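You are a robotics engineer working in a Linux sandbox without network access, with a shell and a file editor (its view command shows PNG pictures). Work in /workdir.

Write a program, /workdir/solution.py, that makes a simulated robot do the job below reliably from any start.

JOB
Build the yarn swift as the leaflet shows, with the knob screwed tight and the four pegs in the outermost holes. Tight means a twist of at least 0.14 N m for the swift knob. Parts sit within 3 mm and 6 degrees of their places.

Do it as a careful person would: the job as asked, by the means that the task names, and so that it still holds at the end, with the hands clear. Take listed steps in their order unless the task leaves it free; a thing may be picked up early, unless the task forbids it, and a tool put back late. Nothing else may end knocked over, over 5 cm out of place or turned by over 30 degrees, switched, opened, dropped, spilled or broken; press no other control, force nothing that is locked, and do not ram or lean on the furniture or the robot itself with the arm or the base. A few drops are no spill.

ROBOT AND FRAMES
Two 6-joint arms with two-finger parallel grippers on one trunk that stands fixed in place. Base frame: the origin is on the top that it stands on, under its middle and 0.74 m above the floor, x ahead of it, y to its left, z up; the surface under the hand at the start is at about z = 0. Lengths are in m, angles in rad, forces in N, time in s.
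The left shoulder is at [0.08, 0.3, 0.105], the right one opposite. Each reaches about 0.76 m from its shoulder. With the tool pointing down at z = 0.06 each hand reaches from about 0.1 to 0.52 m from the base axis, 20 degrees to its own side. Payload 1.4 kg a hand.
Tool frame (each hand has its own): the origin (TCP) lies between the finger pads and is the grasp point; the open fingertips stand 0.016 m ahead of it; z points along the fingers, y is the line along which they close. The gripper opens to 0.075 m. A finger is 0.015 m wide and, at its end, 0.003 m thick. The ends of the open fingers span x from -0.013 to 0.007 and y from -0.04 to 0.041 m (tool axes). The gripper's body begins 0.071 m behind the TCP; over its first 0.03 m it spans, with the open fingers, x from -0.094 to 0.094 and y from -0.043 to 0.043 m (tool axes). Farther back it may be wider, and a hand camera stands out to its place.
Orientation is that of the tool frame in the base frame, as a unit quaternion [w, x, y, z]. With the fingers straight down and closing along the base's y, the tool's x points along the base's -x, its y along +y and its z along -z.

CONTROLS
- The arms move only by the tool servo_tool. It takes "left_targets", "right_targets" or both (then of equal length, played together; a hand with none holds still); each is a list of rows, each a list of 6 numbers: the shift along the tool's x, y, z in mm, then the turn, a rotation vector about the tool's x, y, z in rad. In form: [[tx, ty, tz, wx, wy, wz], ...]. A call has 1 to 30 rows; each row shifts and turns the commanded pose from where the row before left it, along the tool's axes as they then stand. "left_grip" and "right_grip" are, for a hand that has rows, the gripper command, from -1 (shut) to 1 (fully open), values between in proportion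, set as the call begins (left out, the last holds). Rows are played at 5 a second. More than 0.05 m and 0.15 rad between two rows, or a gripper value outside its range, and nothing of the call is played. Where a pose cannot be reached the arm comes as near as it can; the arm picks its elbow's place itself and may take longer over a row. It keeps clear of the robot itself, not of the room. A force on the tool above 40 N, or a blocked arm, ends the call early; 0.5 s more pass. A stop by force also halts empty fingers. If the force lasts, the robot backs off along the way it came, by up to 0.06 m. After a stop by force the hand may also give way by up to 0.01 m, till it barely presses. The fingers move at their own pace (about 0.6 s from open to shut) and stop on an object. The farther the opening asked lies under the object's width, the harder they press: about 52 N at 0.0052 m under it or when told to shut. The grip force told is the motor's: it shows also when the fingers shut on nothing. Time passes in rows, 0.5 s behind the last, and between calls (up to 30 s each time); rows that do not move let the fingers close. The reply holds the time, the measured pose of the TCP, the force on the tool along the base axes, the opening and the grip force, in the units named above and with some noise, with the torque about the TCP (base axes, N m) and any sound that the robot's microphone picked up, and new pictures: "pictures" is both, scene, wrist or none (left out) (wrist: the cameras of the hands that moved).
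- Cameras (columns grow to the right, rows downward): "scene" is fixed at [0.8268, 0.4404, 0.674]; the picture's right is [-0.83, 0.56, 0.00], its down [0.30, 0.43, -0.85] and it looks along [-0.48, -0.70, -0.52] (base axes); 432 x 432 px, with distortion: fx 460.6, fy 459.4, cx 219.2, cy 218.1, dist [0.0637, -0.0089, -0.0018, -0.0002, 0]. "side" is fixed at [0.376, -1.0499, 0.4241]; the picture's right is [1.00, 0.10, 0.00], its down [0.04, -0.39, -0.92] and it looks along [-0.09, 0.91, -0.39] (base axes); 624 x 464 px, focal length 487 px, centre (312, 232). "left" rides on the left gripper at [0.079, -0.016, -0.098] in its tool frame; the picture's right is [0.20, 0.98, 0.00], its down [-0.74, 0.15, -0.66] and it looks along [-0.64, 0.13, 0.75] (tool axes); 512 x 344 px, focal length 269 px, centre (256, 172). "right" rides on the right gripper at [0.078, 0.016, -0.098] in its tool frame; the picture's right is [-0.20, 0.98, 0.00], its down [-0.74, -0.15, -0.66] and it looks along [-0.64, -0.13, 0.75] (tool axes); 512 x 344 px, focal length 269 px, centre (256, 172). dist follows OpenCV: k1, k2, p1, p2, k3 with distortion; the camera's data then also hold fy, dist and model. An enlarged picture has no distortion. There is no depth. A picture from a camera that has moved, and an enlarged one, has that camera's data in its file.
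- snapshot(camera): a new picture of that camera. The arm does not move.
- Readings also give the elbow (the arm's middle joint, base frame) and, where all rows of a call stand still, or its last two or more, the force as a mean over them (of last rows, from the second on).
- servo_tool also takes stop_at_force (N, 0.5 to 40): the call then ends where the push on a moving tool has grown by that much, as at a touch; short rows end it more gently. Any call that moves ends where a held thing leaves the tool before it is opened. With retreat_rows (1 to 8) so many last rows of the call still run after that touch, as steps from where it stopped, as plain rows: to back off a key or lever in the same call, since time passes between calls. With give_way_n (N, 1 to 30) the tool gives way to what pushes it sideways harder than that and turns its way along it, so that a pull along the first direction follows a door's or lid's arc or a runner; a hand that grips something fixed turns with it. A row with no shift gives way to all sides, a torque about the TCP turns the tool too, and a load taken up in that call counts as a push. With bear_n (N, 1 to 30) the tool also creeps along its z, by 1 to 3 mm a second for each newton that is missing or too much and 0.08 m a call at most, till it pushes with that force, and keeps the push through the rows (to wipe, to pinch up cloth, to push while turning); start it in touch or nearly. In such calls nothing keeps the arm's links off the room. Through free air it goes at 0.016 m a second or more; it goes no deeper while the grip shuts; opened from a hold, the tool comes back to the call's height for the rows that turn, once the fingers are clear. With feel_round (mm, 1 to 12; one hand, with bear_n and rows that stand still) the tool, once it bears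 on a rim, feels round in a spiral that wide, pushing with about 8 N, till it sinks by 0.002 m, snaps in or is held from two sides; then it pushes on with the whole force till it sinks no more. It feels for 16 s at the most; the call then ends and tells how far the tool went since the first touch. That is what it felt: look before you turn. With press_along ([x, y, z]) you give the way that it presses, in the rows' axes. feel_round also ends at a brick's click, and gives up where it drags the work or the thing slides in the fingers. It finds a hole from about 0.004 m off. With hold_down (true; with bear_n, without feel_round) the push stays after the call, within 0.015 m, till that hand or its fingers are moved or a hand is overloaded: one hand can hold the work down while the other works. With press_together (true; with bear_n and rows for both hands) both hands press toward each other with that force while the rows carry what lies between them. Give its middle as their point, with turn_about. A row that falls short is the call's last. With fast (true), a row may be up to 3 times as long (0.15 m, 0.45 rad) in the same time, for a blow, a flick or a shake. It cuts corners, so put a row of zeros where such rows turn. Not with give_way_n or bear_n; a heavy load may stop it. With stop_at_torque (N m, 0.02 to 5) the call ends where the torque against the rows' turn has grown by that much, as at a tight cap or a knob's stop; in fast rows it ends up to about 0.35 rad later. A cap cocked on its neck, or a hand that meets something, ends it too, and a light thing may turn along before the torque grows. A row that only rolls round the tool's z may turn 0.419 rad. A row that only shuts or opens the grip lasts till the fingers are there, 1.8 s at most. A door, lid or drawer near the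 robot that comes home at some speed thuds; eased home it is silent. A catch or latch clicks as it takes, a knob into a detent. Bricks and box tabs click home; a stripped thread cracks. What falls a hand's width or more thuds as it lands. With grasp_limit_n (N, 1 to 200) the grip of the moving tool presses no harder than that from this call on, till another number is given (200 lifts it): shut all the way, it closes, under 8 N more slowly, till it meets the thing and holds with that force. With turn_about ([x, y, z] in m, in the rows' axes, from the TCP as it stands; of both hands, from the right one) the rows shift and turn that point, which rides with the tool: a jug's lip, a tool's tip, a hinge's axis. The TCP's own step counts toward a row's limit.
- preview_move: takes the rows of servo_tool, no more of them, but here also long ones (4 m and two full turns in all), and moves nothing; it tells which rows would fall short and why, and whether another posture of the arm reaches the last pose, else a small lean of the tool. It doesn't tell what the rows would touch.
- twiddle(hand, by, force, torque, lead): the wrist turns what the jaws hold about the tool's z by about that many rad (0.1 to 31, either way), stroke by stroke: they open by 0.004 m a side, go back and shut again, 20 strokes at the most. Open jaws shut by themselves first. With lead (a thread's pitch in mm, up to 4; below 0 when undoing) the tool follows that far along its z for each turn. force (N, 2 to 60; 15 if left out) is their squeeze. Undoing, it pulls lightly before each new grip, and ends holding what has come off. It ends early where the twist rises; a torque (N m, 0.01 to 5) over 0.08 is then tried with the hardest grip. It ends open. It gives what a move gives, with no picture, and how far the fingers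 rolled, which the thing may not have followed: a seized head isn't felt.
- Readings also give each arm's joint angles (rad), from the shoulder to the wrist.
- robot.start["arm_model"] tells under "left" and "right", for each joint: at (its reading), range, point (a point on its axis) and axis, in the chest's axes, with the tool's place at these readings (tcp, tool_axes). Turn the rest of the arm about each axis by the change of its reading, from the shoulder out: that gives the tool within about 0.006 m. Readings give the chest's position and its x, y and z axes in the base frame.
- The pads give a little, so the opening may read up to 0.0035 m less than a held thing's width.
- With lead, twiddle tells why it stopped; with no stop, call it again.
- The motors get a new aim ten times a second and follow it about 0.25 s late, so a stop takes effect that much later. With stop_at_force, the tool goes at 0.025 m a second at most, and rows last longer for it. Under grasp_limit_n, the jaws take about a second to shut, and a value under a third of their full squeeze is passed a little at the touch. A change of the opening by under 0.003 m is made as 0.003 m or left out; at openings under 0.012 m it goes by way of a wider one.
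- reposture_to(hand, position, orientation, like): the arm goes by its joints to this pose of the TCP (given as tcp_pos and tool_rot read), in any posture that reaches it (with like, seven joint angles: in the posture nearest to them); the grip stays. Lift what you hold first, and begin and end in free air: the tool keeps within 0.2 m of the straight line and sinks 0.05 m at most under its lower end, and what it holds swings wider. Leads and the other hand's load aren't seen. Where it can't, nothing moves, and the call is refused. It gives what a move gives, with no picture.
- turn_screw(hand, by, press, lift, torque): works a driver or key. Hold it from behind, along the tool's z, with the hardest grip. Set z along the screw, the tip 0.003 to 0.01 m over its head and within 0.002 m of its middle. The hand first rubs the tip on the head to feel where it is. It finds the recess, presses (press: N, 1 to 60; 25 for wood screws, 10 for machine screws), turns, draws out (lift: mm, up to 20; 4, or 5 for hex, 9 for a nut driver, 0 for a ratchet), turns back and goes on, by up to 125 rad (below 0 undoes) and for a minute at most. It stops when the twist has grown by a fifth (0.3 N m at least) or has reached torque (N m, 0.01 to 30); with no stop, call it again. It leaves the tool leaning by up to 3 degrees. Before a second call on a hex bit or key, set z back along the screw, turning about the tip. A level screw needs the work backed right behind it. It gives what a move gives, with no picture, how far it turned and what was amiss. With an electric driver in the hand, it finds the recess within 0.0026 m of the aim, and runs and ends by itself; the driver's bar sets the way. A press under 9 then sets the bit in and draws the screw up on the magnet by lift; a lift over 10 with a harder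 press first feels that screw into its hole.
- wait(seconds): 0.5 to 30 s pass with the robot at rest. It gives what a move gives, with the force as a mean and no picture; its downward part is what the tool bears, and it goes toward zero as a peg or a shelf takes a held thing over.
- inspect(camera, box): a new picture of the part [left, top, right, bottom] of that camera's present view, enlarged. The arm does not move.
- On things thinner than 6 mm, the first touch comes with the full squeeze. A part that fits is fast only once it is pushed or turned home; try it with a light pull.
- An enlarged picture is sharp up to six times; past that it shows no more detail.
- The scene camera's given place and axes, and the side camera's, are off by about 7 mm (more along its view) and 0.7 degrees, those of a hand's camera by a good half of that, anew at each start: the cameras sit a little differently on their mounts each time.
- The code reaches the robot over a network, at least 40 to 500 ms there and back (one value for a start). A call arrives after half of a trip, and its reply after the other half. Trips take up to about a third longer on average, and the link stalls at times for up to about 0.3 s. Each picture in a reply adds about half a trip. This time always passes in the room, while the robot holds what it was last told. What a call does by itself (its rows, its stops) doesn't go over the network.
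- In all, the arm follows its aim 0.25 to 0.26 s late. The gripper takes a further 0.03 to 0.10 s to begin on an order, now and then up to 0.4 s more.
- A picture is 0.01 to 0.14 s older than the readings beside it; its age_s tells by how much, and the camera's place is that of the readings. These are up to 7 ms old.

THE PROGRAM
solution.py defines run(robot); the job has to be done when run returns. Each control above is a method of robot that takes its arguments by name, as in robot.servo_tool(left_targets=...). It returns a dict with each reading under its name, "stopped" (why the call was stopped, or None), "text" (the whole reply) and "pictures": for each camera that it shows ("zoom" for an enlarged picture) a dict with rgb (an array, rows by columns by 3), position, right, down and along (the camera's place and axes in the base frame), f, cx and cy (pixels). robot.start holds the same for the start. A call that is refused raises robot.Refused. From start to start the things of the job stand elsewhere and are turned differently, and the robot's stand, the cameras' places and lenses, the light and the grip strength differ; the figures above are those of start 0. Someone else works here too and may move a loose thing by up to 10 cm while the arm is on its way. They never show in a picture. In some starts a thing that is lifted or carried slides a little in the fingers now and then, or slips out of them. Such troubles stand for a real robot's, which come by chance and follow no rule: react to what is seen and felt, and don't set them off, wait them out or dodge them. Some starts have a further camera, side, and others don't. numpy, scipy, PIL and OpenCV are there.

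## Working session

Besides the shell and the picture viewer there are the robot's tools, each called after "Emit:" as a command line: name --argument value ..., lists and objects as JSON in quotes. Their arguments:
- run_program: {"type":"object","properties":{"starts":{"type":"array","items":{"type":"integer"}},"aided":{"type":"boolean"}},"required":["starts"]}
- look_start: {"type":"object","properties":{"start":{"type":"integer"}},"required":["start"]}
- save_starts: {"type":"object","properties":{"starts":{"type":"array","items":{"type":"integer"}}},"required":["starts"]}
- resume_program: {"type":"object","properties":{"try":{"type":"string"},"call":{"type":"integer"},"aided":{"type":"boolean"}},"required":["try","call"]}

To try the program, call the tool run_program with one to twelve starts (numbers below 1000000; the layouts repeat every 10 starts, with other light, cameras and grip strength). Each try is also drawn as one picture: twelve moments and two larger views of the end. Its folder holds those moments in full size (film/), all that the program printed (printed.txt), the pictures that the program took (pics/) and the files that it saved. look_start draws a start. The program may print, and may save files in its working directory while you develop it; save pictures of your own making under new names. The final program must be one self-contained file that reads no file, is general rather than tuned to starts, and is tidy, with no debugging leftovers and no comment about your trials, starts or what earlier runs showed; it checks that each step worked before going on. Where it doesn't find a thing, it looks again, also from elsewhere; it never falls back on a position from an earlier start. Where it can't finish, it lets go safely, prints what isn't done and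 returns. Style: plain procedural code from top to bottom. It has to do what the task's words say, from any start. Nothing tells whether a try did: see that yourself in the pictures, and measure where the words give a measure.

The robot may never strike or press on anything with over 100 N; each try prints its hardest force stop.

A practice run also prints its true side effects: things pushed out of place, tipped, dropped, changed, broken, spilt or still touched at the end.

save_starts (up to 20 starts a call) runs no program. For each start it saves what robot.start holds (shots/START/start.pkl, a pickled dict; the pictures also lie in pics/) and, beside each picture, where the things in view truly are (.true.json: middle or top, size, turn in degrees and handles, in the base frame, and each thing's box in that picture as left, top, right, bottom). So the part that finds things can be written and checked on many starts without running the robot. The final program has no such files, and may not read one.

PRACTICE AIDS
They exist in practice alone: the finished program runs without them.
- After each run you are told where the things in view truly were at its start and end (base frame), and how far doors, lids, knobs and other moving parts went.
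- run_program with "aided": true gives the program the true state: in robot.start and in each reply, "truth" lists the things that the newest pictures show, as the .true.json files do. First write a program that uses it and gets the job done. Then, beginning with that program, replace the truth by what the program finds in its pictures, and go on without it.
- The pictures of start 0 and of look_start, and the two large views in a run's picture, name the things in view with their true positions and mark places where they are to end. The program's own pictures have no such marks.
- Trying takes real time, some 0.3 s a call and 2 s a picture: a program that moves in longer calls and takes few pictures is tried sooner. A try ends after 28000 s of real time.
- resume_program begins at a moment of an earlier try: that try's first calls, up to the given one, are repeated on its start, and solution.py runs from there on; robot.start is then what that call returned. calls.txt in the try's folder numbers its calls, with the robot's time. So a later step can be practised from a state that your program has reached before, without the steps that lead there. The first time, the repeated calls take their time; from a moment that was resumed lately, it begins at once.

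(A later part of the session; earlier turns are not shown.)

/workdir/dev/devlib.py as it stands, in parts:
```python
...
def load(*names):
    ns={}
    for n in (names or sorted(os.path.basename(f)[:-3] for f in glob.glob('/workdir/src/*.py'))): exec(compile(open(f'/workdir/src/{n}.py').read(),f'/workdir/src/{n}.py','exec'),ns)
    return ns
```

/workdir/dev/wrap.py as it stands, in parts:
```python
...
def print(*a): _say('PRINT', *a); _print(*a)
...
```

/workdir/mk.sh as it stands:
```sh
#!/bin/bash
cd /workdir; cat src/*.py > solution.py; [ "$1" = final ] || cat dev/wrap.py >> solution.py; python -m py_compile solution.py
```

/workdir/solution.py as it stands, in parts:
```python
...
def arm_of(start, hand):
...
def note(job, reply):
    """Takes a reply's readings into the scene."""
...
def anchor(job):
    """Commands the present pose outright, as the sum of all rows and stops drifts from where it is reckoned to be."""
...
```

```bash
cd /workdir && cat src/z_run.py; cat dev/wrap.py
```

```text
# ---------------------------------------------------------------- the job

# What goes onto the bolt, in order: on what it rests, its seat there, the height of its half-lap, and its play.
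STACK = {'cross foot': ('foot', flat(0, 0, 0, np.pi / 2), 20 * MM, six(0.4, 0.4, 1, 0.3, 0.3, 1)),
         'spacer': ('foot', flat(0, 0, 20 * MM), 0, six(0.4, 0.4, 1, 0.3, 0.3, 0)),
         'lower arm': ('foot', flat(0, 0, 32 * MM), 0, six(0.4, 0.4, 1, 0.3, 0.3, 4)),
         'upper arm': ('lower arm', flat(0, 0, 0, np.pi / 2), 18 * MM, six(0.4, 0.4, 1, 0.3, 0.3, 1))}
KNOB_SEAT = flat(0, 0, 50 * MM)
KNOB_GRIP = pose(DOWN, [0, 0, 24 * MM])
ON_THREAD = six(0.3, 0.3, 1, 0.3, 0.3, 0)
HANGING = six(3, 3, 3, 2, 2, 2)
PEGS = ('peg 1', 'peg 2', 'peg 3', 'peg 4')
OUTER_HOLES = [(arm, flat(x * MM, 0, 2 * MM)) for arm in ARMS for x in (-180, 180)]
RACK_HOLES = [('rack', flat(x * MM, 0, 2 * MM)) for x in (-82.5, -27.5, 27.5, 82.5)]
IN_HOLE = six(0.4, 0.4, 3, 1, 1, 0)
ROCKING = six(0.4, 0.4, 1, 1.2, 1.2, 4)
STROKE = 3.3
HAND = ('hand', 'camera', 'finger -', 'finger +')


def find_board(robot):
    """The board's rough pose, or None, and the last readings. If need be, the hands rise and turn to look from elsewhere."""
    reply, pictures = robot.start, list(robot.start['pictures'].values())
    board = board_in(pictures)
    for roll in (0.06, -0.12, 0.06):
        if board is None:
            rows = [[0, 0, -1, 0, 0, roll]] * 12
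            reply = robot.servo_tool(left_targets=rows, right_targets=rows, pictures='both')
            pictures += reply['pictures'].values()
            board = board_in(pictures)
    return board, reply


def begin(robot, board, reply):
    hand = 'right' if board[1, 3] < 0 else 'left'
    mount = inverse(read_pose(reply, hand)) @ camera_pose(reply['pictures'][hand])
    scene = {'hand': thing(None, np.eye(4), READ), 'camera': thing(None, mount, FIXED, 'hand'),
             'finger -': thing('finger -', np.eye(4), FIXED, 'hand'), 'finger +': thing('finger +', np.eye(4), FIXED, 'hand'),
             'board': thing('board', board, FIXED)}
    arm, joints = arm_of(robot.start, hand), np.array(reply[hand + '_joint angles'])[JOINTS]
    job = SimpleNamespace(robot=robot, hand=hand, arm=arm, column=arm.base, joints=joints, command=joints, play=PLAY,
                          bias=np.zeros(6), usual_bias=np.zeros(6), sag=np.zeros(6), scene=scene, held=None, origin=None,
                          tight=False, doubted=set(), lost=set(), surveys=0)
    note(job, reply)
    return job


def fitted(job, name):
    """Whether the part has been built into the swift."""
    return name in job.scene and 'foot' in chain(job.scene, name)[1:]


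def above(job, azimuth, radius, roll):
    """A pose from which the camera overlooks the board, with the fingers higher than the pegs."""
    tool = pose(turn([0, -5 * DEG, 0]) @ DOWN @ turn(UP * roll), [radius, 0, 0])
    return pose(np.eye(3), job.arm.base) @ flat(0, 0, 0.168, azimuth) @ tool


def look_around(job):
    """Pictures of the whole board from above, by which the camera's mount, the board and the bias are set."""
    ends = sorted(bearing(job.arm, end) for end in place(job.scene['board'].pose, [[-0.28, 0, 0], [0.28, 0, 0]]))
    azimuths = np.linspace(*ends, 4) + 0.2 * np.sin(2.4 * job.surveys)
    job.surveys += 1
    follow(job, rise_from(job, job.joints + job.bias, 0.16))
    set_fingers(job, OPEN)
    anchor(job)
    far, near = [(azimuth, 0.28, 0) for azimuth in azimuths], [(azimuth, 0.15, 0) for azimuth in azimuths[::-1]]
    sideways = [(azimuths.mean(), 0.16, roll) for roll in (-1.2, 1.2)]
    views = []
    for viewpoint in far + near + sideways:
        travel(job, above(job, *viewpoint))
        servo(job, [STILL], pictures='wrist')
        views.append(view_now(job))
    job.scene['camera'].pose = fit_mount(job.scene, [view.picture for view in views])
    board, job.usual_bias = fit_board(job, views)
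    shift = board @ inverse(job.scene['board'].pose)
    for item in job.scene.values():
        if item.on is None:
            item.pose = item.expected = shift @ item.pose
    for view in views:
        view.hand['hand'] = thing(None, tool_at(job.arm, view.joints + job.usual_bias), READ)
    # The fingertips are nearly where they are read, so what the bias shifts them by, it shifts the whole scene by.
    drift = np.mean([view.hand['hand'].pose - tool_at(job.arm, view.joints) for view in views], 0)[:3, 3]
    job.column = job.arm.base + drift * [1, 1, 0]
    return views


def find_pegs(scene, views, holes):
    """Puts the pegs into the scene. One that sticks in a hole without being home counts as loose."""
    names = list(PEGS)
    for height in (0, 8 * MM):
        for base, seat in holes:
            taken = [name for name in PEGS if name in scene and distance(where(scene, name), where(scene, base) @ seat) < 20 * MM]
            if names and not taken and find_seated(scene, views, names[0], thing('peg', raised(seat, height), IN_HOLE, base)):
                name = names.pop(0)
                if step_between(seat, scene[name].pose)[2] > 3 * MM:
                    scene[name] = lying('peg', where(scene, name), IN_HOLE)


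def survey(job):
    """Looks the board over and finds anew what is built, every loose part and every peg."""
    views = look_around(job)
    scene = {name: job.scene[name] for name in (*HAND, 'board')}
    if fitted(job, 'cross foot'):
        find_swift(scene, views, {name: job.scene[name] for name in ('foot', *STACK, 'knob') if name == 'foot' or fitted(job, name)})
    if fitted(job, 'upper arm') and 'knob' not in scene:
        find_seated(scene, views, 'knob', thing('knob', raised(KNOB_SEAT, 8 * MM), ON_THREAD, 'foot'))
    if 'rack' in job.scene:
        find_seated(scene, views, 'rack', lying('rack', job.scene['rack'].pose))
    for name in sorted(('lower arm', 'upper arm', 'foot', 'cross foot', 'rack', 'knob', 'spacer'), key=lambda name: name in job.lost):
        if name not in scene:
            find_part(scene, views, name, name in job.lost)
    for name, (base, seat, _, doubt) in STACK.items():
        loose = name in scene and scene[name].on is None
        if base in scene and (name not in scene or loose and distance(scene[name].pose, where(scene, base) @ seat) < 4 * MM):
            find_seated(scene, views, name, thing(name, seat, doubt, base))
    find_pegs(scene, views, OUTER_HOLES * fitted(job, 'upper arm') + RACK_HOLES * ('rack' in scene))
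    for view in views + views:
        scene = fit(seen_from(scene, view), view.picture, (10, 5, 3))
        settle_scene(scene)
    job.scene = scene
    job.bias = joints_for(job.arm, scene['hand'].pose, job.joints + job.usual_bias) - job.joints


def set_foot(job):
    site = plan_site(job)
    for name in CLEARED:
        frame = job.scene[name].pose
        if room_from_site(name, frame, site) < 3 * MM or name == 'knob' and ease_of(job, name, frame) < 0:
            fetch(job, name, site=site)
    if np.abs(step_between(site, job.scene['foot'].pose)).max() > 1e-6:
        pick(job, 'foot', site)
        set_down(job, site)


def thread_on(job, name, base, seat, lap, doubt):
    """Puts a part over the bolt and down to its seat, through a half-lap of that height if it has one."""
    pick(job, name, where(job.scene, base) @ seat)
    top = BOLT_TOP + MAT_TOP - (where(job.scene, base) @ seat)[2, 3]
    seat = carry_to(job, base, seat, top + 12 * MM)
    entry = lap / 2 + 0.2 * MM if lap else 0
    push_in(job, base, seat, top - entry, entry)
    job.origin = None
    lower(job, base, seat, 3.5 * MM)
    let_go(job, base, seat, doubt)


def comes_along(job):
    """Whether the swift rises with the knob in a light pull; it is then set down again."""
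    standing = job.scene['foot']
    job.scene['foot'] = thing('foot', inverse(job.scene['hand'].pose) @ standing.pose, HANGING, 'hand')
    try:
        dip(job, -10 * MM)
        look(job)
    finally:
        hanging, job.scene = job.scene, {**job.scene, 'foot': standing}
    picture = job.reply['pictures'][job.hand]
    best = max(hanging, follow_picture(job.scene, picture, None), key=lambda scene: judge(scene, picture))
    foot = where(best, 'foot')
    job.scene['foot'] = lying('foot', on_mat(foot))
    if where(best, 'knob')[2, 3] - foot[2, 3] > BOLT_TOP + 1.5 * MM:
        return False
    dip(job, max(foot[2, 3] - MAT_TOP, 0) + MM)
    look(job)
    return True


def start_knob(job):
    """Sets the knob on the bolt and turns it till the thread has caught."""
    pick(job, 'knob', where(job.scene, 'foot') @ KNOB_SEAT)
    origin = job.origin
    for tries in range(8):
        seat = carry_to(job, 'foot', KNOB_SEAT, 24 * MM, -1.5)
        go_straight(job, hand_over(job, 'foot', seat, 11 * MM + HOVER + MM))
        look(job, 'foot', 'knob')
        dip_into(job, 'foot', aside(seat, 0.5 * MM * np.sqrt(tries), tries), 11 * MM, 0)
        start, job.origin = raised(job.scene['hand'].pose, -2 * MM), None
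        follow(job, swivel(job, start, where(job.scene, 'foot')[:3, 3], -STROKE, 0.7 * MM), free=False)
        look(job, 'foot')
        if comes_along(job):
            job.scene['knob'], job.held = thing('knob', raised(KNOB_SEAT, 8 * MM), ON_THREAD, 'foot'), None
            return
        job.origin = origin
    raise Setback('the knob does not catch')


def round_knob(job):
    """The grip on the knob with the hand turned as it is."""
    return flat(*where(job.scene, 'knob')[:3, 3], yaw_of(job.scene['hand'].pose) - np.pi) @ KNOB_GRIP


def regrip_knob(job, force):
    """Opens the fingers, turns the hand back and grips the knob anew."""
    play(job, [job.joints + job.sag])
    set_fingers(job, 44 * MM)
    start = round_knob(job)
    follow(job, swivel(job, start, start[:3, 3], STROKE * (1.4 + job.joints[5]) / 3))
    tolerance = six(1, 1, 1.5, 1, 1, 10)
    for _ in range(5):
        look(job, 'foot', 'knob')
        error = error_to(job, round_knob(job), UP * 10 * MM) / tolerance
        if np.abs(error).max() < 1:
            break
        adjust(job, error, slopes_at(job, UP * 10 * MM) / tolerance[:, None])
    set_fingers(job, 0, grasp_limit_n=force)


def screw_knob(job):
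    """Runs the knob down till it resists and then tightens it, bearing on it so that the swift does not turn along."""
    friction = [0.1]
    for _ in range(24):
        regrip_knob(job, 15)
        knob, start = job.scene['knob'], raised(job.scene['hand'].pose, -8 * MM)
        try:
            follow(job, swivel(job, start, where(job.scene, 'knob')[:3, 3], -STROKE, 0.7 * MM), free=False, stop_at_torque=0.15)
        except Setback:
            if knob.pose[2, 3] < KNOB_SEAT[2, 3] + 3 * MM:
                break
        else:
            friction.append(job.reply[job.hand + '_torque'][2])
            knob.pose = knob.expected = raised(knob.pose, -0.7 * MM)
    else:
        raise Setback('the knob does not run down')
    regrip_knob(job, 200)
    way = swivel(job, raised(job.scene['hand'].pose, -10 * MM), where(job.scene, 'knob')[:3, 3], -0.87)
    offset = job.command - way[0]
    for joints in way[1:]:
        play(job, [joints + offset] * 2)
        job.tight = job.reply[job.hand + '_torque'][2] > np.median(friction) + 0.28
        if job.tight:
            break
    play(job, [job.joints + job.sag] * 2)
    open_and_rise(job)
    look(job, 'foot', 'knob')
    if not job.tight:
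        raise Setback('the knob is not tight')


def arms_askew(job):
    """The angle of the arms to the feet."""
    return np.mean([wrap(yaw_of(inverse(job.scene['foot'].pose) @ where(job.scene, name)) - turned, np.pi)
                    for name, turned in zip(ARMS, (0, np.pi / 2))])


def align_arms(job):
    """Turns the arms back over the feet."""
    options = []
    for name in ARMS:
        grip = pose(DOWN, [0.06, 0, 0.02])
        merit, _, frame = best_turn(job, name, where(job.scene, name), grip, 30 * MM, 50 * MM, ['board', name])
        options.append((merit, name, inverse(where(job.scene, name)) @ frame @ grip))
    _, name, grip = max(options, key=lambda option: option[0])
    reach_round(job, name, grip)
    set_fingers(job, 0, grasp_limit_n=15)
    arm, angle = job.scene['lower arm'], arms_askew(job)
    follow(job, swivel(job, job.scene['hand'].pose, where(job.scene, 'foot')[:3, 3], -angle))
    arm.pose = arm.expected = arm.pose @ flat(0, 0, 0, -angle)
    open_and_rise(job)
    look(job, 'foot')


def set_peg(job, base, seat):
    """Sticks the held peg into a hole."""
    seat = carry_to(job, base, seat, 30 * MM)
    push_in(job, base, seat, 16 * MM, 0)
    lower(job, base, seat, 9 * MM)
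    let_go(job, base, seat, IN_HOLE)


def free_holes(job):
    """The outermost holes that have no peg, those farthest from the rack first."""
    filled = [job.scene[name] for name in PEGS if fitted(job, name)]
    holes = [(arm, seat) for arm, seat in OUTER_HOLES if not any(peg.on == arm and peg.pose[0, 3] * seat[0, 3] > 0 for peg in filled)]
    return sorted(holes, key=lambda hole: -distance(where(job.scene, hole[0]) @ hole[1], job.scene['rack'].pose))


def undone(job):
    """What is still to do."""
    steps = [f'the {name} is not on the swift' for name in (*STACK, 'knob', *PEGS) if not fitted(job, name)]
    if not job.tight:
        steps.append('the knob is not tight')
    if fitted(job, 'upper arm') and abs(arms_askew(job)) > 2.5 * DEG:
        steps.append('the arms are not over the feet')
    return steps


def build(job):
    """Does the leaflet's steps that are left. If a part has fallen askew, it only lays that back on the mat."""
    for name in ('foot', *STACK, 'knob'):
        if name in job.scene and not fitted(job, name) and off_the_mat(job.scene[name].pose):
            if name in TWINS and tilt_of(job.scene[name].pose) > 55 * DEG:
                tip_over(job, name)
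            else:
                fetch(job, name)
            return
    for name in ('foot', *STACK, 'knob', 'rack'):
        if name not in job.scene:
            raise Setback(f'the {name} is not to be seen')
    if not fitted(job, 'cross foot'):
        set_foot(job)
    for name, fit_on_bolt in STACK.items():
        if not fitted(job, name):
            thread_on(job, name, *fit_on_bolt)
    if not fitted(job, 'knob'):
        start_knob(job)
    elif not job.tight:
        frame = best_turn(job, 'knob', where(job.scene, 'knob'), KNOB_GRIP, 30 * MM, 52 * MM, ['board', 'knob'])[2]
        reach_round(job, 'knob', inverse(where(job.scene, 'knob')) @ frame @ KNOB_GRIP)
    if not job.tight:
        screw_knob(job)
    if 'the arms are not over the feet' in undone(job):
        align_arms(job)
    job.scene['lower arm'].doubt = ROCKING
    for base, seat in free_holes(job):
        loose = [name for name in PEGS if name in job.scene and not fitted(job, name)]
        if not loose:
            raise Setback('a peg is not to be seen')
        hole = where(job.scene, base) @ seat
        pick(job, min(loose, key=lambda name: (distance(where(job.scene, name), hole) > 20 * MM,
                                               np.linalg.norm(where(job.scene, name)[:3, 3] - job.arm.base))), hole)
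        set_peg(job, base, seat)


def put_back(job):
    if job.origin.kind == 'peg':
        set_peg(job, job.origin.on, job.origin.pose)
    else:
        set_down(job, job.origin.pose)


def free_hand(job):
    """Gets the fingers empty after a setback: what they still hold is put back, or left in its fit."""
    try:
        if job.held and job.origin and holds_load(job):
            put_back(job)
    except Setback as setback:
        print(setback)
    job.lost.add(job.held)
    job.scene.pop(job.held, None)
    job.held = None
    set_fingers(job, min(job.width + 14 * MM, OPEN))


def run(robot):
    board, reply = find_board(robot)
    if board is None:
        print('not done: the board with the kit is not to be seen')
        return
    job, states, built = begin(robot, board, reply), [], False
    while not built and states.count(undone(job)) < 8:
        try:
            survey(job)
            built = not undone(job)
            if not built:
                build(job)
        except (Setback, robot.Refused) as setback:
            print(setback)
            free_hand(job)
        states.append(undone(job))
    print('the swift is built' if built else 'not done: ' + '; '.join(undone(job) or ['the last check']))
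    try:
        follow(job, rise_from(job, job.joints + job.bias, 0.28))
    except Setback as setback:
        print(setback)


# ---- development logging
import pickle as _pk, traceback as _tb, sys as _sys, time as _time
_LOG = []; _TXT = []; _N = [0]
np.set_printoptions(precision=2, suppress=True, linewidth=220)
def _say(*a): _TXT.append(' '.join(str(x) for x in a))
def _stack():
    f = _sys._getframe(2); out = []
    while f and f.f_code.co_name != '_real_run' and len(out) < 9:
        n = f.f_code.co_name
        if n not in ('run', 'wrapped', '<module>'): out.append(n)
        if n == 'run': break
        f = f.f_back
    return '<'.join(out[:3])
_look = look
def look(job, *a, **k):
    before = job.scene['hand'].pose
    try: return _look(job, *a, **k)
    finally:
        r = job.reply; sc = {n: copy(i) for n, i in job.scene.items()}
        f = _sys._getframe(1).f_locals
        m = miss_of(job, f['base'], f['seat']) / six(1,1,1,1,1,1) if job.held and 'seat' in f and 'base' in f else ''
        if isinstance(m, str) and 'grip' in f and 'name' in f and f['name'] in sc: m = 'g' + str(step_between(where(sc, f['name']) @ f['grip'], sc['hand'].pose) / six(1,1,1,1,1,1))
        _LOG.append(dict(picture=r['pictures'].get(job.hand), scene=sc, truth=r.get('truth'), tag=_stack(), call=_N[0], held=job.held, bias=job.bias, joints=job.joints, command=job.command, sag=job.sag.copy(), extra={k: copy(v) for k, v in vars(job).items() if k not in ('robot', 'arm', 'scene', 'reply', 'views')}))
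        low = {n: (round(i.seen), round(float(i.support), 2)) for n, i in sc.items() if i.kind and i.seen > 10 and i.support < 0.6}
        _say(f'#{len(_LOG)-1} c{_N[0]} {_stack()} [{job.held}] w{job.width*1000:.1f} F{np.array(r[job.hand+"_ft_force"]).round(0)}', m, f"try{f['tries']}" if 'tries' in f else '', low or '')
_print = print
def print(*a): _say('PRINT', *a); _print(*a)
_SURV = []
_look_around = look_around
def look_around(job):
    v = _look_around(job); _SURV.append(dict(views=v, scene={n: copy(i) for n, i in job.scene.items()}, call=_N[0], lost=set(job.lost), truth=job.reply.get('truth'))); _say('SURVEY c', _N[0], 'bias', (job.usual_bias*1000).round()); return v
_weigh = weigh
def weigh(scene, views, name, item):
    out = _weigh(scene, views, name, item); _say(f'      weigh {name} as {item.kind}: {out.share*100:.0f}% {out.gain:.0f} at', (out.things[name].pose[:3, 3] * 1000).round(), round(yaw_of(out.things[name].pose)/DEG,1)); return out
_survey = survey
def survey(job):
    t = _time.process_time(); _survey(job); _say('SURVEYED', f'{_time.process_time() - t:.0f}s', [(n, i.on) for n, i in job.scene.items() if n not in HAND], 'askew', arms_askew(job) / DEG if fitted(job, 'upper arm') else '')
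_MOVES = []
_follow = follow
def follow(job, path, free=True, **options):
    before = job.joints + job.bias; c0 = job.command; j0 = job.joints
    _follow(job, path, free, **options)
    _MOVES.append(dict(path=np.array([before] + list(path)), free=free, c0=c0, j0=j0, command=job.command, joints=job.joints, bias=job.bias, held=job.held, tag=_stack(), call=_N[0]))
class _R:
    def __init__(s, r): s.r = r; s.start = r.start; s.Refused = r.Refused; s.calls = []
    def __getattr__(s, n):
        def call(**k):
            out = getattr(s.r, n)(**k); _N[0] += 1
            s.calls.append((n, k, {a: b for a, b in out.items() if a not in ('pictures',)}))
            if 'screw_knob' in _stack() and 'regrip' not in _stack() and 'look' not in _stack(): _say('   torque', out['right_torque'][2], out['right_ft_force'][2])
            if out.get('stopped'): _say('   STOP', n, out['stopped'])
            extra = [l for l in out['text'].split('\n') if l.strip() and not l.startswith(('left', 'right', 'chest', 'clock', 'stops so', 'stopped in')) and 'picture' not in l]
            if extra: _say('   TEXT', n, extra)
            return out
        return call
_real_run = run
def run(robot):
    r = _R(robot)
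    try: _real_run(r)
    except Exception: _say(_tb.format_exc()); print(_tb.format_exc().strip().split("\n")[-1])
    _pk.dump((robot.start, _LOG, r.calls), open('log.pkl', 'wb')); _pk.dump(_SURV, open('surv.pkl', 'wb')); _pk.dump(_MOVES, open('moves.pkl', 'wb')); open('log.txt', 'w').write('\n'.join(_TXT) + '\n')
```

```bash
cd /workdir && ./mk.sh && ls runs | tail -30 && for s in 6 7; do echo == $s; grep -n "DROP\|PRINT\|SURVEY" runs/041_start$s/log.txt | cut -c1-220 | head -12; done
```

```text
037_start32
037_start33
038_start1
038_start14
038_start20
038_start25
039_start100
039_start101
039_start102
039_start103
039_start104
039_start105
039_start106
039_start107
039_start108
039_start109
039_start111
039_start114
040_start0
040_start1
040_start2
040_start3
040_start4
040_start5
041_start10
041_start11
041_start6
041_start7
041_start8
041_start9
== 6
1:SURVEY c 25 bias [  1. -12.   6. -39.  16. -28.]
17:SURVEYED 12s [('board', None), ('lower arm', None), ('upper arm', None), ('foot', None), ('cross foot', None), ('rack', None), ('knob', None), ('spacer', None), ('peg 1', 'rack'), ('peg 2', 'rack'), ('peg 3', 'rack'),
45:DROP spacer 0.67 [ 0.31 -0.42  0.07] [([0.306, -0.418, 0.026], -59.0, 39, [0.006, 0.046])]
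46:PRINT dropped spacer
47:SURVEY c 123 bias [  0. -15.   9. -41.  16. -25.]
97:SURVEYED 25s [('board', None), ('foot', None), ('cross foot', 'foot'), ('rack', None), ('lower arm', None), ('upper arm', None), ('knob', None), ('peg 1', 'rack'), ('peg 2', 'rack'), ('peg 3', 'rack'), ('peg 4', 'rack
98:PRINT the spacer is not to be seen
99:SURVEY c 149 bias [  0. -14.   9. -41.  19. -19.]
149:SURVEYED 27s [('board', None), ('foot', None), ('cross foot', 'foot'), ('rack', None), ('lower arm', None), ('upper arm', None), ('knob', None), ('peg 1', 'rack'), ('peg 2', 'rack'), ('peg 3', 'rack'), ('peg 4', 'rac
150:PRINT the spacer is not to be seen
151:SURVEY c 175 bias [  0. -11.   6. -41.  17. -19.]
201:SURVEYED 26s [('board', None), ('foot', None), ('cross foot', 'foot'), ('rack', None), ('lower arm', None), ('upper arm', None), ('knob', None), ('peg 1', 'rack'), ('peg 2', 'rack'), ('peg 3', 'rack'), ('peg 4', 'rac
== 7
1:SURVEY c 25 bias [  1.  -8.  15.  18.  -8. -64.]
17:SURVEYED 12s [('board', None), ('lower arm', None), ('upper arm', None), ('foot', None), ('cross foot', None), ('rack', None), ('knob', None), ('spacer', None), ('peg 1', 'rack'), ('peg 2', 'rack'), ('peg 3', 'rack'),
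47:DROP spacer 0.56 [ 0.34 -0.44  0.06] [([0.352, -0.439, 0.032], -65.0, 0, [0.026, 0.038])]
48:PRINT dropped spacer
49:SURVEY c 127 bias [  0.  -9.  16.  16.  -6. -66.]
99:SURVEYED 24s [('board', None), ('foot', None), ('cross foot', 'foot'), ('rack', None), ('lower arm', None), ('upper arm', None), ('knob', None), ('peg 1', 'rack'), ('peg 2', 'rack'), ('peg 3', 'rack'), ('peg 4', 'rack
100:PRINT the spacer is not to be seen
101:SURVEY c 153 bias [ -0. -18.  21.  19.  -8. -65.]
151:SURVEYED 27s [('board', None), ('foot', None), ('cross foot', 'foot'), ('rack', None), ('lower arm', None), ('upper arm', None), ('knob', None), ('peg 1', 'rack'), ('peg 2', 'rack'), ('peg 3', 'rack'), ('peg 4', 'rac
152:PRINT the spacer is not to be seen
153:SURVEY c 179 bias [  1. -14.  19.  19.  -7. -62.]
203:SURVEYED 25s [('board', None), ('foot', None), ('cross foot', 'foot'), ('rack', None), ('lower arm', None), ('upper arm', None), ('knob', None), ('peg 1', 'rack'), ('peg 2', 'rack'), ('peg 3', 'rack'), ('peg 4', 'rac
```

```bash
cd /workdir && timeout 500 python dev/t44.py 041_start6 1 2>&1 | grep -i "spacer" | cut -c1-200 | head -30
```

```text
   weigh spacer as spacer: 42% -41 [ 312.5 -412.5    8. ] -> [ 312.8 -419.9    8. ] 89.6 [ 0. -0.]
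   weigh spacer as spacer: 20% -158 [ 425.  -632.2    8. ] -> [ 425.5 -633.     8. ] 89.6 [-0. -0.]
   weigh spacer as spacer: 29% -194 [ 324.3 -439.5    8. ] -> [ 327.  -433.9    8. ] 89.6 [-0. -0.]
   weigh spacer as spacer: 0% -104 [ 505.5 -716.7    8. ] -> [ 505.5 -716.7    8. ] 89.6 [ 0. -0.]
   weigh spacer as spacer: 59% 111 [ 312.4 -421.5   28. ] -> [ 308.3 -415.7   22.8] 86.2 [15.9 15.8]
   weigh spacer as spacer: 84% 258 [ 308.3 -415.7   22.8] -> [ 311.2 -418.7   21.5] 80.7 [27.1 24.4]
   weigh spacer as spacer: 14% -144 [ 422.6 -548.2   28. ] -> [ 422.3 -551.    31.1] 89.7 [11.4  0.1]
   weigh spacer as spacer: 17% -121 [ 422.3 -551.    31.1] -> [ 421.9 -552.1   30.8] 89.6 [11.1 -1.6]
   weigh spacer as spacer: 18% -425 [ 298.  -325.4   28. ] -> [ 298.  -325.6   32.4] 89.2 [-2.4 -9.5]
   weigh spacer as spacer: 19% -417 [ 298.  -325.6   32.4] -> [ 298.2 -324.7   32.8] 89.4 [-1. -8.]
   weigh spacer as spacer: 30% -174 [ 160.1 -312.5   28. ] -> [ 169.1 -314.    32.3] 89.6 [0.2 4.5]
   weigh spacer as spacer: 35% -120 [ 169.1 -314.    32.3] -> [ 169.6 -314.1   32.1] 89.2 [3.5 6.7]
   weigh spacer as spacer: 65% 165 [ 315.4 -424.5   18. ] -> [ 310.3 -417.8   17.3] 86.9 [15.  14.7]
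   weigh spacer as spacer: 62% 141 [ 310.3 -417.8   17.3] -> [ 309.6 -416.8   19.2] 86.7 [15.9 14.8]
   weigh spacer as spacer: 8% -137 [ 437.5 -560.3   18. ] -> [ 437.1 -559.2   16.5] 89.5 [-5.4 -2.1]
   weigh spacer as spacer: 10% -125 [ 437.1 -559.2   16.5] -> [ 436.9 -559.4   16.6] 89.5 [-5.5 -3.1]
   weigh spacer as spacer: 20% -309 [ 307.  -325.4   18. ] -> [ 312.8 -325.2   21.1] 89.1 [4.2 9.4]
   weigh spacer as spacer: 26% -227 [ 312.8 -325.2   21.1] -> [ 316.4 -325.9   23.4] 90.2 [ 0.8 25.5]
   weigh spacer as spacer: 27% -191 [ 163.1 -309.5   18. ] -> [ 173.2 -315.    23.4] 89.6 [-0.2  4.4]
   weigh spacer as spacer: 34% -130 [ 173.2 -315.    23.4] -> [ 173.2 -315.6   23.7] 89.4 [1.6 3.9]
   weigh spacer as spacer: 10% -258 [164.7 -72.5  38. ] -> [164.5 -75.5  36. ] 89.6 [1.9 5.8]
   weigh spacer as spacer: 7% -312 [164.5 -75.5  36. ] -> [169.6 -81.1  33.2] 89.1 [ 5.  12.4]
   weigh spacer as spacer: 30% -242 [ 306.5 -415.4   38. ] -> [ 311.8 -420.3   41. ] 88.3 [ -5.1 -10.5]
   weigh spacer as spacer: 29% -255 [ 311.8 -420.3   41. ] -> [ 314.  -420.9   41.9] 87.1 [-10.7 -17.9]
   weigh spacer as spacer: 21% -359 [ 292.  -325.3   38. ] -> [ 295.6 -323.2   38.5] 89.5 [-1.2  6.8]
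   weigh spacer as spacer: 22% -333 [ 295.6 -323.2   38.5] -> [ 295.5 -323.8   39.5] 89.2 [-0.3 11.3]
   weigh spacer as spacer: 20% -222 [ 392.5 -101.    38. ] -> [ 393.3 -107.8   37. ] 88.9 [7.4 8.5]
   weigh spacer as spacer: 21% -201 [ 393.3 -107.8   37. ] -> [ 393.6 -108.4   38.8] 89.1 [ 5.1 15.1]
   weigh spacer as spacer: 14% -215 [164.6 -78.5  48. ] -> [164.8 -79.3  47.7] 89.6 [ 0.1 -0.3]
   weigh spacer as spacer: 12% -250 [164.8 -79.3  47.7] -> [167.4 -85.2  44.4] 89.3 [3.6 4.3]
```

```bash
cd /workdir && for s in 7 8 9 10 11; do echo == $s; grep "DROP" runs/041_start$s/log.txt | head -1 | cut -c1-200; timeout 200 python dev/t44.py 041_start$s 1 2>&1 | grep -E "spacer as spacer: ([6-9][0-9]|100)%|^[0-9]+ s" | cut -c1-260; done
```

```text
== 7
DROP spacer 0.56 [ 0.34 -0.44  0.06] [([0.352, -0.439, 0.032], -65.0, 0, [0.026, 0.038])]
   weigh spacer as spacer: 91% 598 [ 342.9 -439.9   28. ] -> [ 344.6 -441.1   26.6] 89.7 [-0.5 -0.4]
   weigh spacer as spacer: 92% 601 [ 344.6 -441.1   26.6] -> [ 344.7 -441.1   26.4] 89.7 [-0.5 -0.4]
11 s [('board', None), ('foot', None), ('cross foot', 'foot'), ('rack', None), ('lower arm', None), ('upper arm', None), ('knob', None), ('spacer', None), ('peg 1', 'rack'), ('peg 2', 'rack'), ('peg 3', 'rack'), ('peg 4', 'rack')]
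== 8
DROP spacer 0.46 [ 0.34 -0.46  0.05] [([0.355, -0.455, 0.032], -61.0, 0, [0.026, 0.038])]
   weigh spacer as spacer: 93% 571 [ 339.5 -457.7   28. ] -> [ 341.2 -457.3   27. ] 89.5 [-0.4 -0.4]
   weigh spacer as spacer: 93% 571 [ 341.2 -457.3   27. ] -> [ 341.3 -457.3   26.9] 89.6 [-0.4 -0.5]
12 s [('board', None), ('foot', None), ('cross foot', 'foot'), ('rack', None), ('lower arm', None), ('upper arm', None), ('knob', None), ('spacer', None), ('peg 1', 'rack'), ('peg 2', 'rack'), ('peg 3', 'rack'), ('peg 4', 'rack')]
== 9
DROP spacer 0.43 [ 0.32 -0.48  0.06] [([0.328, -0.476, 0.023], -64.0, 28, [0.003, 0.042])]
   weigh spacer as spacer: 95% 612 [ 312.5 -469.    28. ] -> [ 323.3 -478.1   19.1] 88.8 [ -3.6 -27.8]
   weigh spacer as spacer: 95% 620 [ 323.3 -478.1   19.1] -> [ 323.5 -478.2   18.6] 88.8 [ -3.7 -27.3]
11 s [('board', None), ('foot', None), ('cross foot', 'foot'), ('rack', None), ('lower arm', None), ('upper arm', None), ('knob', None), ('spacer', None), ('peg 1', 'rack'), ('peg 2', 'rack'), ('peg 3', 'rack'), ('peg 4', 'rack')]
== 10
DROP spacer 0.48 [ 0.32 -0.48  0.06] [([0.33, -0.485, 0.023], -62.0, 29, [0.004, 0.043])]
   weigh spacer as spacer: 96% 603 [ 314.5 -475.    28. ] -> [ 325.2 -481.3   19.1] 88.1 [ -3.3 -27.6]
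   weigh spacer as spacer: 96% 600 [ 325.2 -481.3   19.1] -> [ 325.5 -481.5   18.7] 87.9 [ -3.7 -28.1]
11 s [('board', None), ('foot', None), ('cross foot', 'foot'), ('rack', None), ('lower arm', None), ('upper arm', None), ('knob', None), ('spacer', None), ('peg 1', 'rack'), ('peg 2', 'rack'), ('peg 3', 'rack'), ('peg 4', 'rack')]
== 11
DROP spacer 0.56 [ 0.33 -0.44  0.05] [([0.355, -0.443, 0.032], -55.0, 0, [0.026, 0.038])]
   weigh spacer as spacer: 91% 535 [ 332.7 -440.6   28. ] -> [ 332.7 -441.5   26.5] 90.0 [-0.4 -0.9]
   weigh spacer as spacer: 92% 560 [ 332.7 -441.5   26.5] -> [ 332.6 -441.3   26.7] 90.0 [-0.3 -0.9]
12 s [('board', None), ('foot', None), ('cross foot', 'foot'), ('rack', None), ('lower arm', None), ('upper arm', None), ('knob', None), ('spacer', None), ('peg 1', 'rack'), ('peg 2', 'rack'), ('peg 3', 'rack'), ('peg 4', 'rack')]
```

```bash
cd /workdir && cat dev/t38.py; cat dev/sm.py
```

```text
"""offline: the whole plan with true motions replaced by teleports; argv: names, count, early"""
import sys; sys.path.insert(0,'/workdir/dev')
from t32 import *
import time
g=fetch.__globals__
def goto(job,frame):
    job.joints=joints_for(job.arm,frame)-job.bias; job.scene['hand']=thing(None,frame,READ)
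def fake_take(job,name,frame,grip,gap):
    kind=job.scene[name].kind; job.scene[name]=lying(kind,frame); job.width=SHAPES[kind]['size'][1]+gap
    top=raised(frame@grip,GRIPS[kind][3]+0.018); plan_way(job,top)
    job.width=SHAPES[kind]['size'][1]; goto(job,raised(frame@grip,0.022))
    job.held=name; job.scene[name]=thing(kind,inverse(grip),GRIPPED,'hand'); job.moves.append(f'{name}:{grip[0,3]*1000:.0f}/{np.degrees(np.arcsin(grip[0,2])):.0f}')
def fake_travel(job,goal): plan_way(job,goal); goto(job,goal)
def release(job,base,seat,doubt):
    goto(job,raised(hand_over(job,base,seat,0),0.025)); name,job.held=job.held,None; job.scene[name]=thing(job.scene[name].kind,seat,doubt,base)
def fake_down(job,spot): release(job,None,carry_to(job,None,spot,0.015),LYING)
g.update(take=fake_take,set_down=fake_down,travel=fake_travel,look=lambda *a,**k:None,push_in=lambda *a:None,lower=lambda *a:None,let_go=release)
def displaced2(job,name):
    for _ in range(300):
        r=rng.uniform(0.06,0.1); a=rng.uniform(0,2*np.pi); yaw=rng.uniform(-5,5)*DEG
        p=job.scene[name].pose
        fr=flat(p[0,3]+r*np.cos(a),p[1,3]+r*np.sin(a),p[2,3],yaw_of(p)+yaw)
        pts=place(fr,SHAPES[job.scene[name].kind]['point'])
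        if mat_margin(job,pts).min()<-0.005: continue
        if distances(job,pts,['board',name]+[n for n in job.scene if name in chain(job.scene,n)]).min()<0.008: continue
        return fr
    return p
early=int(sys.argv[3])
for run in sys.argv[4:] or ('034_start19','034_start17'):
    job0=mkjob(run)
    for name in sys.argv[1].split(','):
        bad=0; nf=0
        for k in range(int(sys.argv[2])):
            job=copy(job0); job.scene={n:copy(i) for n,i in job0.scene.items()}; job.moves=[]; job.held=None; fr=np.eye(4)
            goto(job,above(job,0,0.16,1.2))
            try:
                if name!='none' and (early or name=='foot'): job.scene[name]=lying(name,displaced2(job,name)); fr=job.scene[name].pose
                set_foot(job)
                for n,f in list(STACK.items())+[('knob',None)]:
                    if n==name and not early: fr=displaced2(job,name); job.scene[name]=lying(name,fr)
                    if f: thread_on(job,n,*f)
                    else: pick(job,'knob',where(job.scene,'foot')@KNOB_SEAT); release(job,'foot',carry_to(job,'foot',KNOB_SEAT,0.024,-1.5),ON_THREAD)
                job.tight=True; build(job)
                nf+=len(job.moves)>10
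                if name=='none': print(job.column,where(job.scene,'foot')[:2,3],round(yaw_of(where(job.scene,'foot'))/DEG))
            except Setback as e:
                bad+=1; print('   ',run,name,fr[:2,3],e,job.moves[-3:],'site',where(job.scene,'foot')[:2,3],round(yaw_of(where(job.scene,'foot'))/DEG),flush=True)
        print(run,name,'early' if early else 'late','bad',bad,'fetched',nf,flush=True)
"""python dev/sm.py RUNPREFIX : a compact summary of the logs"""
import sys, glob, re, collections
for d in sorted(glob.glob(f'/workdir/runs/{sys.argv[1]}*')):
    try: L=open(d+'/log.txt').read().split('\n')
    except OSError: print(d,'no log'); continue
    steps=[]; tor=[]
    for l in L:
        m=re.match(r'#(\d+) c(\d+) (\S+) \[(.*?)\]',l)
        if m:
            k=m.group(3).split('<')[0]
            k={'aim_at':'a','dip_into':'d','lower':'l','regrip_knob':'r','align_arms':'ALIGN'}.get(k)
            if m.group(3).startswith('carry_to'): steps.append([m.group(4).replace(' ','')[:6]+'#'+m.group(1),collections.Counter()])
            if k and steps: steps[-1][1][k]+=1
        elif l.startswith('PRINT') or 'STOP' in l and 'torque grew' not in l or l.startswith('   TEXT'): steps.append(['<<'+l.strip()[:110]+'>>',collections.Counter()])
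        elif l.startswith('SURVEYED'): steps.append(['S'+l.split()[1]+('(%.1f)'%float(l.split()[-1]) if l.split()[-1]!='askew' else ''),collections.Counter()])
        elif l.startswith('   torque'): tor.append(float(l.split()[1]))
    F=max(max(abs(float(v)) for v in m.split()) for m in re.findall(r' F\[([^\]]*)\]',"\n".join(L)))
    print(d.split('/')[-1],' '.join(n+''.join(f' {k}{v}' for k,v in c.items())+';' for n,c in steps),'Fmax',F,'T',[t for t in tor if t>0.05][-4:])
```

```bash
cd /workdir && grep -n "def mkjob" -A12 dev/t32.py; timeout 550 python dev/t38.py none 1 0 037_start31 037_start25 039_start100 039_start102 039_start104 039_start109 2>&1 | tail -20
```

```text
5:def mkjob(run):
6-    st, LOG, calls = pickle.load(open(f'runs/{run}/log.pkl','rb')); arm=arm_of(st,'right')
7-    L=LOG[0]
8-    job=SimpleNamespace(arm=arm,scene={n:copy(i) for n,i in L['scene'].items()},**L['extra']); job.bias=job.usual_bias
9-    V=pickle.load(open(f'runs/{run}/surv.pkl','rb'))[0]['views']
10-    job.column=arm.base+np.mean([v.hand['hand'].pose-tool_at(arm,v.joints) for v in V],0)[:3,3]*[1,1,0]
11-    return job
12-def displaced(job,name):
13-    while True:
14-        r=rng.uniform(0.03,0.1); a=rng.uniform(0,2*np.pi); yaw=rng.uniform(-20,20)*DEG
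15-        p=job.scene[name].pose
16-        fr=flat(p[0,3]+r*np.cos(a),p[1,3]+r*np.sin(a),p[2,3],yaw_of(p)+yaw)
17-        pts=place(fr,SHAPES[job.scene[name].kind]['point'])
[ 0.041 -0.297  0.   ] [ 0.211 -0.289] 50
037_start31 none late bad 0 fetched 0
[ 0.061 -0.303  0.   ] [ 0.236 -0.303] -45
037_start25 none late bad 0 fetched 0
[ 0.054 -0.296  0.   ] [ 0.225 -0.317] -50
039_start100 none late bad 0 fetched 0
[ 0.056 -0.3    0.   ] [ 0.229 -0.3  ] 44
039_start102 none late bad 0 fetched 0
[ 0.065 -0.296  0.   ] [ 0.24  -0.298] 45
039_start104 none late bad 0 fetched 0
[ 0.054 -0.301  0.   ] [ 0.227 -0.322] -50
039_start109 none late bad 0 fetched 0
```

```bash
cd /workdir && cat dev/restore.py; grep -n "DROP\|PRINT\|SURVEY" runs/041_start11/log.txt | cut -c1-200; ls runs/041_start11
```

```text
def restore(robot, folder, call):
    import pickle
    start, LOG, calls = pickle.load(open('/workdir/runs/' + folder + '/log.pkl', 'rb'))
    L = [L for L in LOG if L['call'] == call][-1]
    job = SimpleNamespace(robot=robot, hand='right', arm=arm_of(start, 'right'), scene=L['scene'], bias=L['bias'], sag=L['sag'], held=L['held'], command=L['command'], joints=L['joints'], play=PLAY)
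    for k, v in L.get('extra', {}).items(): setattr(job, k, v)
    note(job, robot.start)
    return job
1:SURVEY c 25 bias [ -0. -18.  32.  68. -18. -35.]
17:SURVEYED 12s [('board', None), ('lower arm', None), ('upper arm', None), ('foot', None), ('cross foot', None), ('rack', None), ('knob', None), ('spacer', None), ('peg 1', 'rack'), ('peg 2', 'rack')
49:DROP spacer 0.56 [ 0.33 -0.44  0.05] [([0.355, -0.443, 0.032], -55.0, 0, [0.026, 0.038])]
50:PRINT dropped spacer
51:SURVEY c 132 bias [  0. -10.  25.  71. -19. -30.]
101:SURVEYED 24s [('board', None), ('foot', None), ('cross foot', 'foot'), ('rack', None), ('lower arm', None), ('upper arm', None), ('knob', None), ('peg 1', 'rack'), ('peg 2', 'rack'), ('peg 3', 'ra
102:PRINT the spacer is not to be seen
103:SURVEY c 158 bias [ -1. -22.  33.  72. -18. -36.]
153:SURVEYED 27s [('board', None), ('foot', None), ('cross foot', 'foot'), ('rack', None), ('lower arm', None), ('upper arm', None), ('knob', None), ('peg 1', 'rack'), ('peg 2', 'rack'), ('peg 3', 'ra
154:PRINT the spacer is not to be seen
155:SURVEY c 184 bias [  1. -16.  30.  69. -20. -27.]
205:SURVEYED 25s [('board', None), ('foot', None), ('cross foot', 'foot'), ('rack', None), ('lower arm', None), ('upper arm', None), ('knob', None), ('peg 1', 'rack'), ('peg 2', 'rack'), ('peg 3', 'ra
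206:PRINT the spacer is not to be seen
207:SURVEY c 210 bias [ -1. -13.  26.  72. -20. -38.]
246:SURVEYED 22s [('board', None), ('foot', None), ('cross foot', 'foot'), ('rack', None), ('lower arm', None), ('upper arm', None), ('knob', None), ('spacer', None), ('peg 1', 'rack'), ('peg 2', 'rac
254:SURVEY c 254 bias [ -0. -21.  34.  70. -19. -37.]
268:SURVEYED 10s [('board', None), ('foot', None), ('cross foot', 'foot'), ('rack', None), ('lower arm', None), ('upper arm', None), ('knob', None), ('spacer', None), ('peg 1', 'rack'), ('peg 2', 'rac
288:DROP lower arm 0.36 [ 0.35 -0.33  0.07] [([0.372, -0.325, 0.017], 82.0, 0, [0.008, 0.026]), ([0.427, -0.335, 0.017], 89.0, 180, [0.008, 0.026])]
289:PRINT dropped lower arm
290:SURVEY c 332 bias [  1.  -5.  17.  78. -19. -25.]
305:SURVEYED 10s [('board', None), ('foot', None), ('cross foot', 'foot'), ('spacer', 'foot'), ('rack', None), ('upper arm', None), ('knob', None), ('lower arm', None), ('peg 1', 'rack'), ('peg 2', 'r
311:PRINT the move was stopped: stopped in row 8 (right hand): the held thing left the tool; the commanded pose is now the measured one
312:SURVEY c 373 bias [ -1. -22.  34.  71. -17. -36.]
353:SURVEYED 24s [('board', None), ('foot', None), ('cross foot', 'foot'), ('spacer', 'foot'), ('rack', None), ('upper arm', None), ('knob', None), ('peg 1', 'rack'), ('peg 2', 'rack'), ('peg 3', 'rac
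354:PRINT the lower arm is not to be seen
355:SURVEY c 399 bias [ -1. -18.  31.  69. -22. -41.]
396:SURVEYED 26s [('board', None), ('foot', None), ('cross foot', 'foot'), ('spacer', 'foot'), ('rack', None), ('upper arm', None), ('knob', None), ('peg 1', 'rack'), ('peg 2', 'rack'), ('peg 3', 'rac
397:PRINT the lower arm is not to be seen
398:SURVEY c 425 bias [  0. -17.  32.  68. -21. -33.]
443:SURVEYED 25s [('board', None), ('foot', None), ('cross foot', 'foot'), ('spacer', 'foot'), ('rack', None), ('upper arm', None), ('knob', None), ('peg 1', 'rack'), ('peg 2', 'rack'), ('peg 3', 'rac
444:PRINT the lower arm is not to be seen
445:SURVEY c 451 bias [  1. -25.  39.  67. -17. -32.]
488:SURVEYED 27s [('board', None), ('foot', None), ('cross foot', 'foot'), ('spacer', 'foot'), ('rack', None), ('upper arm', None), ('knob', None), ('peg 1', 'rack'), ('peg 2', 'rack'), ('peg 3', 'rac
489:PRINT the lower arm is not to be seen
490:SURVEY c 477 bias [  0. -15.  27.  73. -19. -30.]
531:SURVEYED 26s [('board', None), ('foot', None), ('cross foot', 'foot'), ('spacer', 'foot'), ('rack', None), ('upper arm', None), ('knob', None), ('peg 1', 'rack'), ('peg 2', 'rack'), ('peg 3', 'rac
532:PRINT the lower arm is not to be seen
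533:SURVEY c 503 bias [ -1. -17.  30.  72. -20. -34.]
576:SURVEYED 28s [('board', None), ('foot', None), ('cross foot', 'foot'), ('spacer', 'foot'), ('rack', None), ('upper arm', None), ('knob', None), ('peg 1', 'rack'), ('peg 2', 'rack'), ('peg 3', 'rac
577:PRINT the lower arm is not to be seen
578:PRINT not done: the lower arm is not on the swift; the upper arm is not on the swift; the knob is not on the swift; the peg 1 is not on the swift; the peg 2 is not on the swift; the peg 3 is not o
calls.txt
drop106.png
drop305.png
film
film.png
log.pkl
log.txt
moves.pkl
pics
printed.txt
solution.py
surv.pkl
```

```bash
cd /workdir && cat > dev/exp25.py <<'EOF'

# ---- experiment: go on from the end of an earlier try's look around
_FROM = ('041_start11', 7, ['lower arm'])
def find_board(robot): return np.eye(4), robot.start
def begin(robot, board, reply):
    import pickle
    st, LOG, calls = pickle.load(open(f'/workdir/runs/{_FROM[0]}/log.pkl', 'rb')); S = pickle.load(open(f'/workdir/runs/{_FROM[0]}/surv.pkl', 'rb'))[_FROM[1]]
    L = [L for L in LOG if L['call'] <= S['call']][-1]
    job = SimpleNamespace(robot=robot, arm=arm_of(st, 'right'), scene=S['scene'], **L['extra'])
    job.joints = job.command = S['views'][-1].joints; job.held = None; job.lost = set(_FROM[2]); job.sag = np.zeros(6); job.bias = job.usual_bias
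    note(job, reply); anchor(job)
    return job
def comes_along(job): raise SystemError('end of experiment')
EOF
python - <<'EOF'
import pickle
S=pickle.load(open('/workdir/runs/041_start11/surv.pkl','rb'))
print([(i,s['call']) for i,s in enumerate(S)])
EOF
sed -n 370,376p runs/041_start11/calls.txt | cut -c1-150
cat src/*.py dev/exp25.py dev/wrap.py > solution.py
```

```text
[(0, 25), (1, 132), (2, 158), (3, 184), (4, 210), (5, 254), (6, 332), (7, 373), (8, 399), (9, 425), (10, 451), (11, 477), (12, 503)]
370 931.8 s servo_tool
371 938.4 s servo_tool
372 942.2 s servo_tool
373 943.0 s servo_tool
374 967.6 s servo_tool
375 969.2 s servo_tool
376 970.4 s servo_tool
```

Emit:
resume_program --try "041_start11" --call 373 --aided true

```text
start 11: the program ran to its end; ended at 1305 s after 154 calls; force stops 0; side effects: sw knob is still touched; picture: runs/042_start11/film.png
truly, at the start (base frame, m): swift foot middle [0.233, -0.35, 0.038], turned 90.0 degrees; cross foot middle [0.258, -0.59, 0.018], turned -180.0 degrees; nylon spacer middle [0.178, -0.515, 0.014], turned -90.0 degrees; swift arm middle [0.363, -0.335, 0.017], turned 90.0 degrees; swift arm middle [0.426, -0.335, 0.017], turned 90.0 degrees; yarn peg middle [0.388, -0.075, 0.056], turned -90.0 degrees; yarn peg middle [0.333, -0.075, 0.056], turned -90.0 degrees; yarn peg middle [0.278, -0.075, 0.056], turned -90.0 degrees; yarn peg middle [0.223, -0.075, 0.056], turned -90.0 degrees; swift knob middle [0.208, -0.175, 0.02], turned -90.0 degrees; swift parts board middle [0.288, -0.35, 0.013], turned 90.0 degrees
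truly, at the end (base frame, m): swift foot middle [0.233, -0.289, 0.038], turned 49.0 degrees; cross foot middle [0.233, -0.289, 0.018], turned 139.0 degrees; nylon spacer middle [0.234, -0.289, 0.034], turned -65.0 degrees; swift arm middle [0.233, -0.289, 0.049], turned 49.0 degrees; swift arm middle [0.233, -0.29, 0.049], turned 139.0 degrees; yarn peg middle [0.388, -0.075, 0.056], turned -90.0 degrees; yarn peg middle [0.333, -0.075, 0.056], turned -90.0 degrees; yarn peg middle [0.278, -0.075, 0.056], turned -90.0 degrees; yarn peg middle [0.223, -0.075, 0.056], turned -90.0 degrees; swift knob middle [0.233, -0.289, 0.078], turned 144.0 degrees; swift parts board middle [0.288, -0.35, 0.013], turned 90.0 degrees; yarn swift leaflet middle [-0.14, -0.317, 0.133], turned 96.0 degrees
SystemError: end of experiment
```

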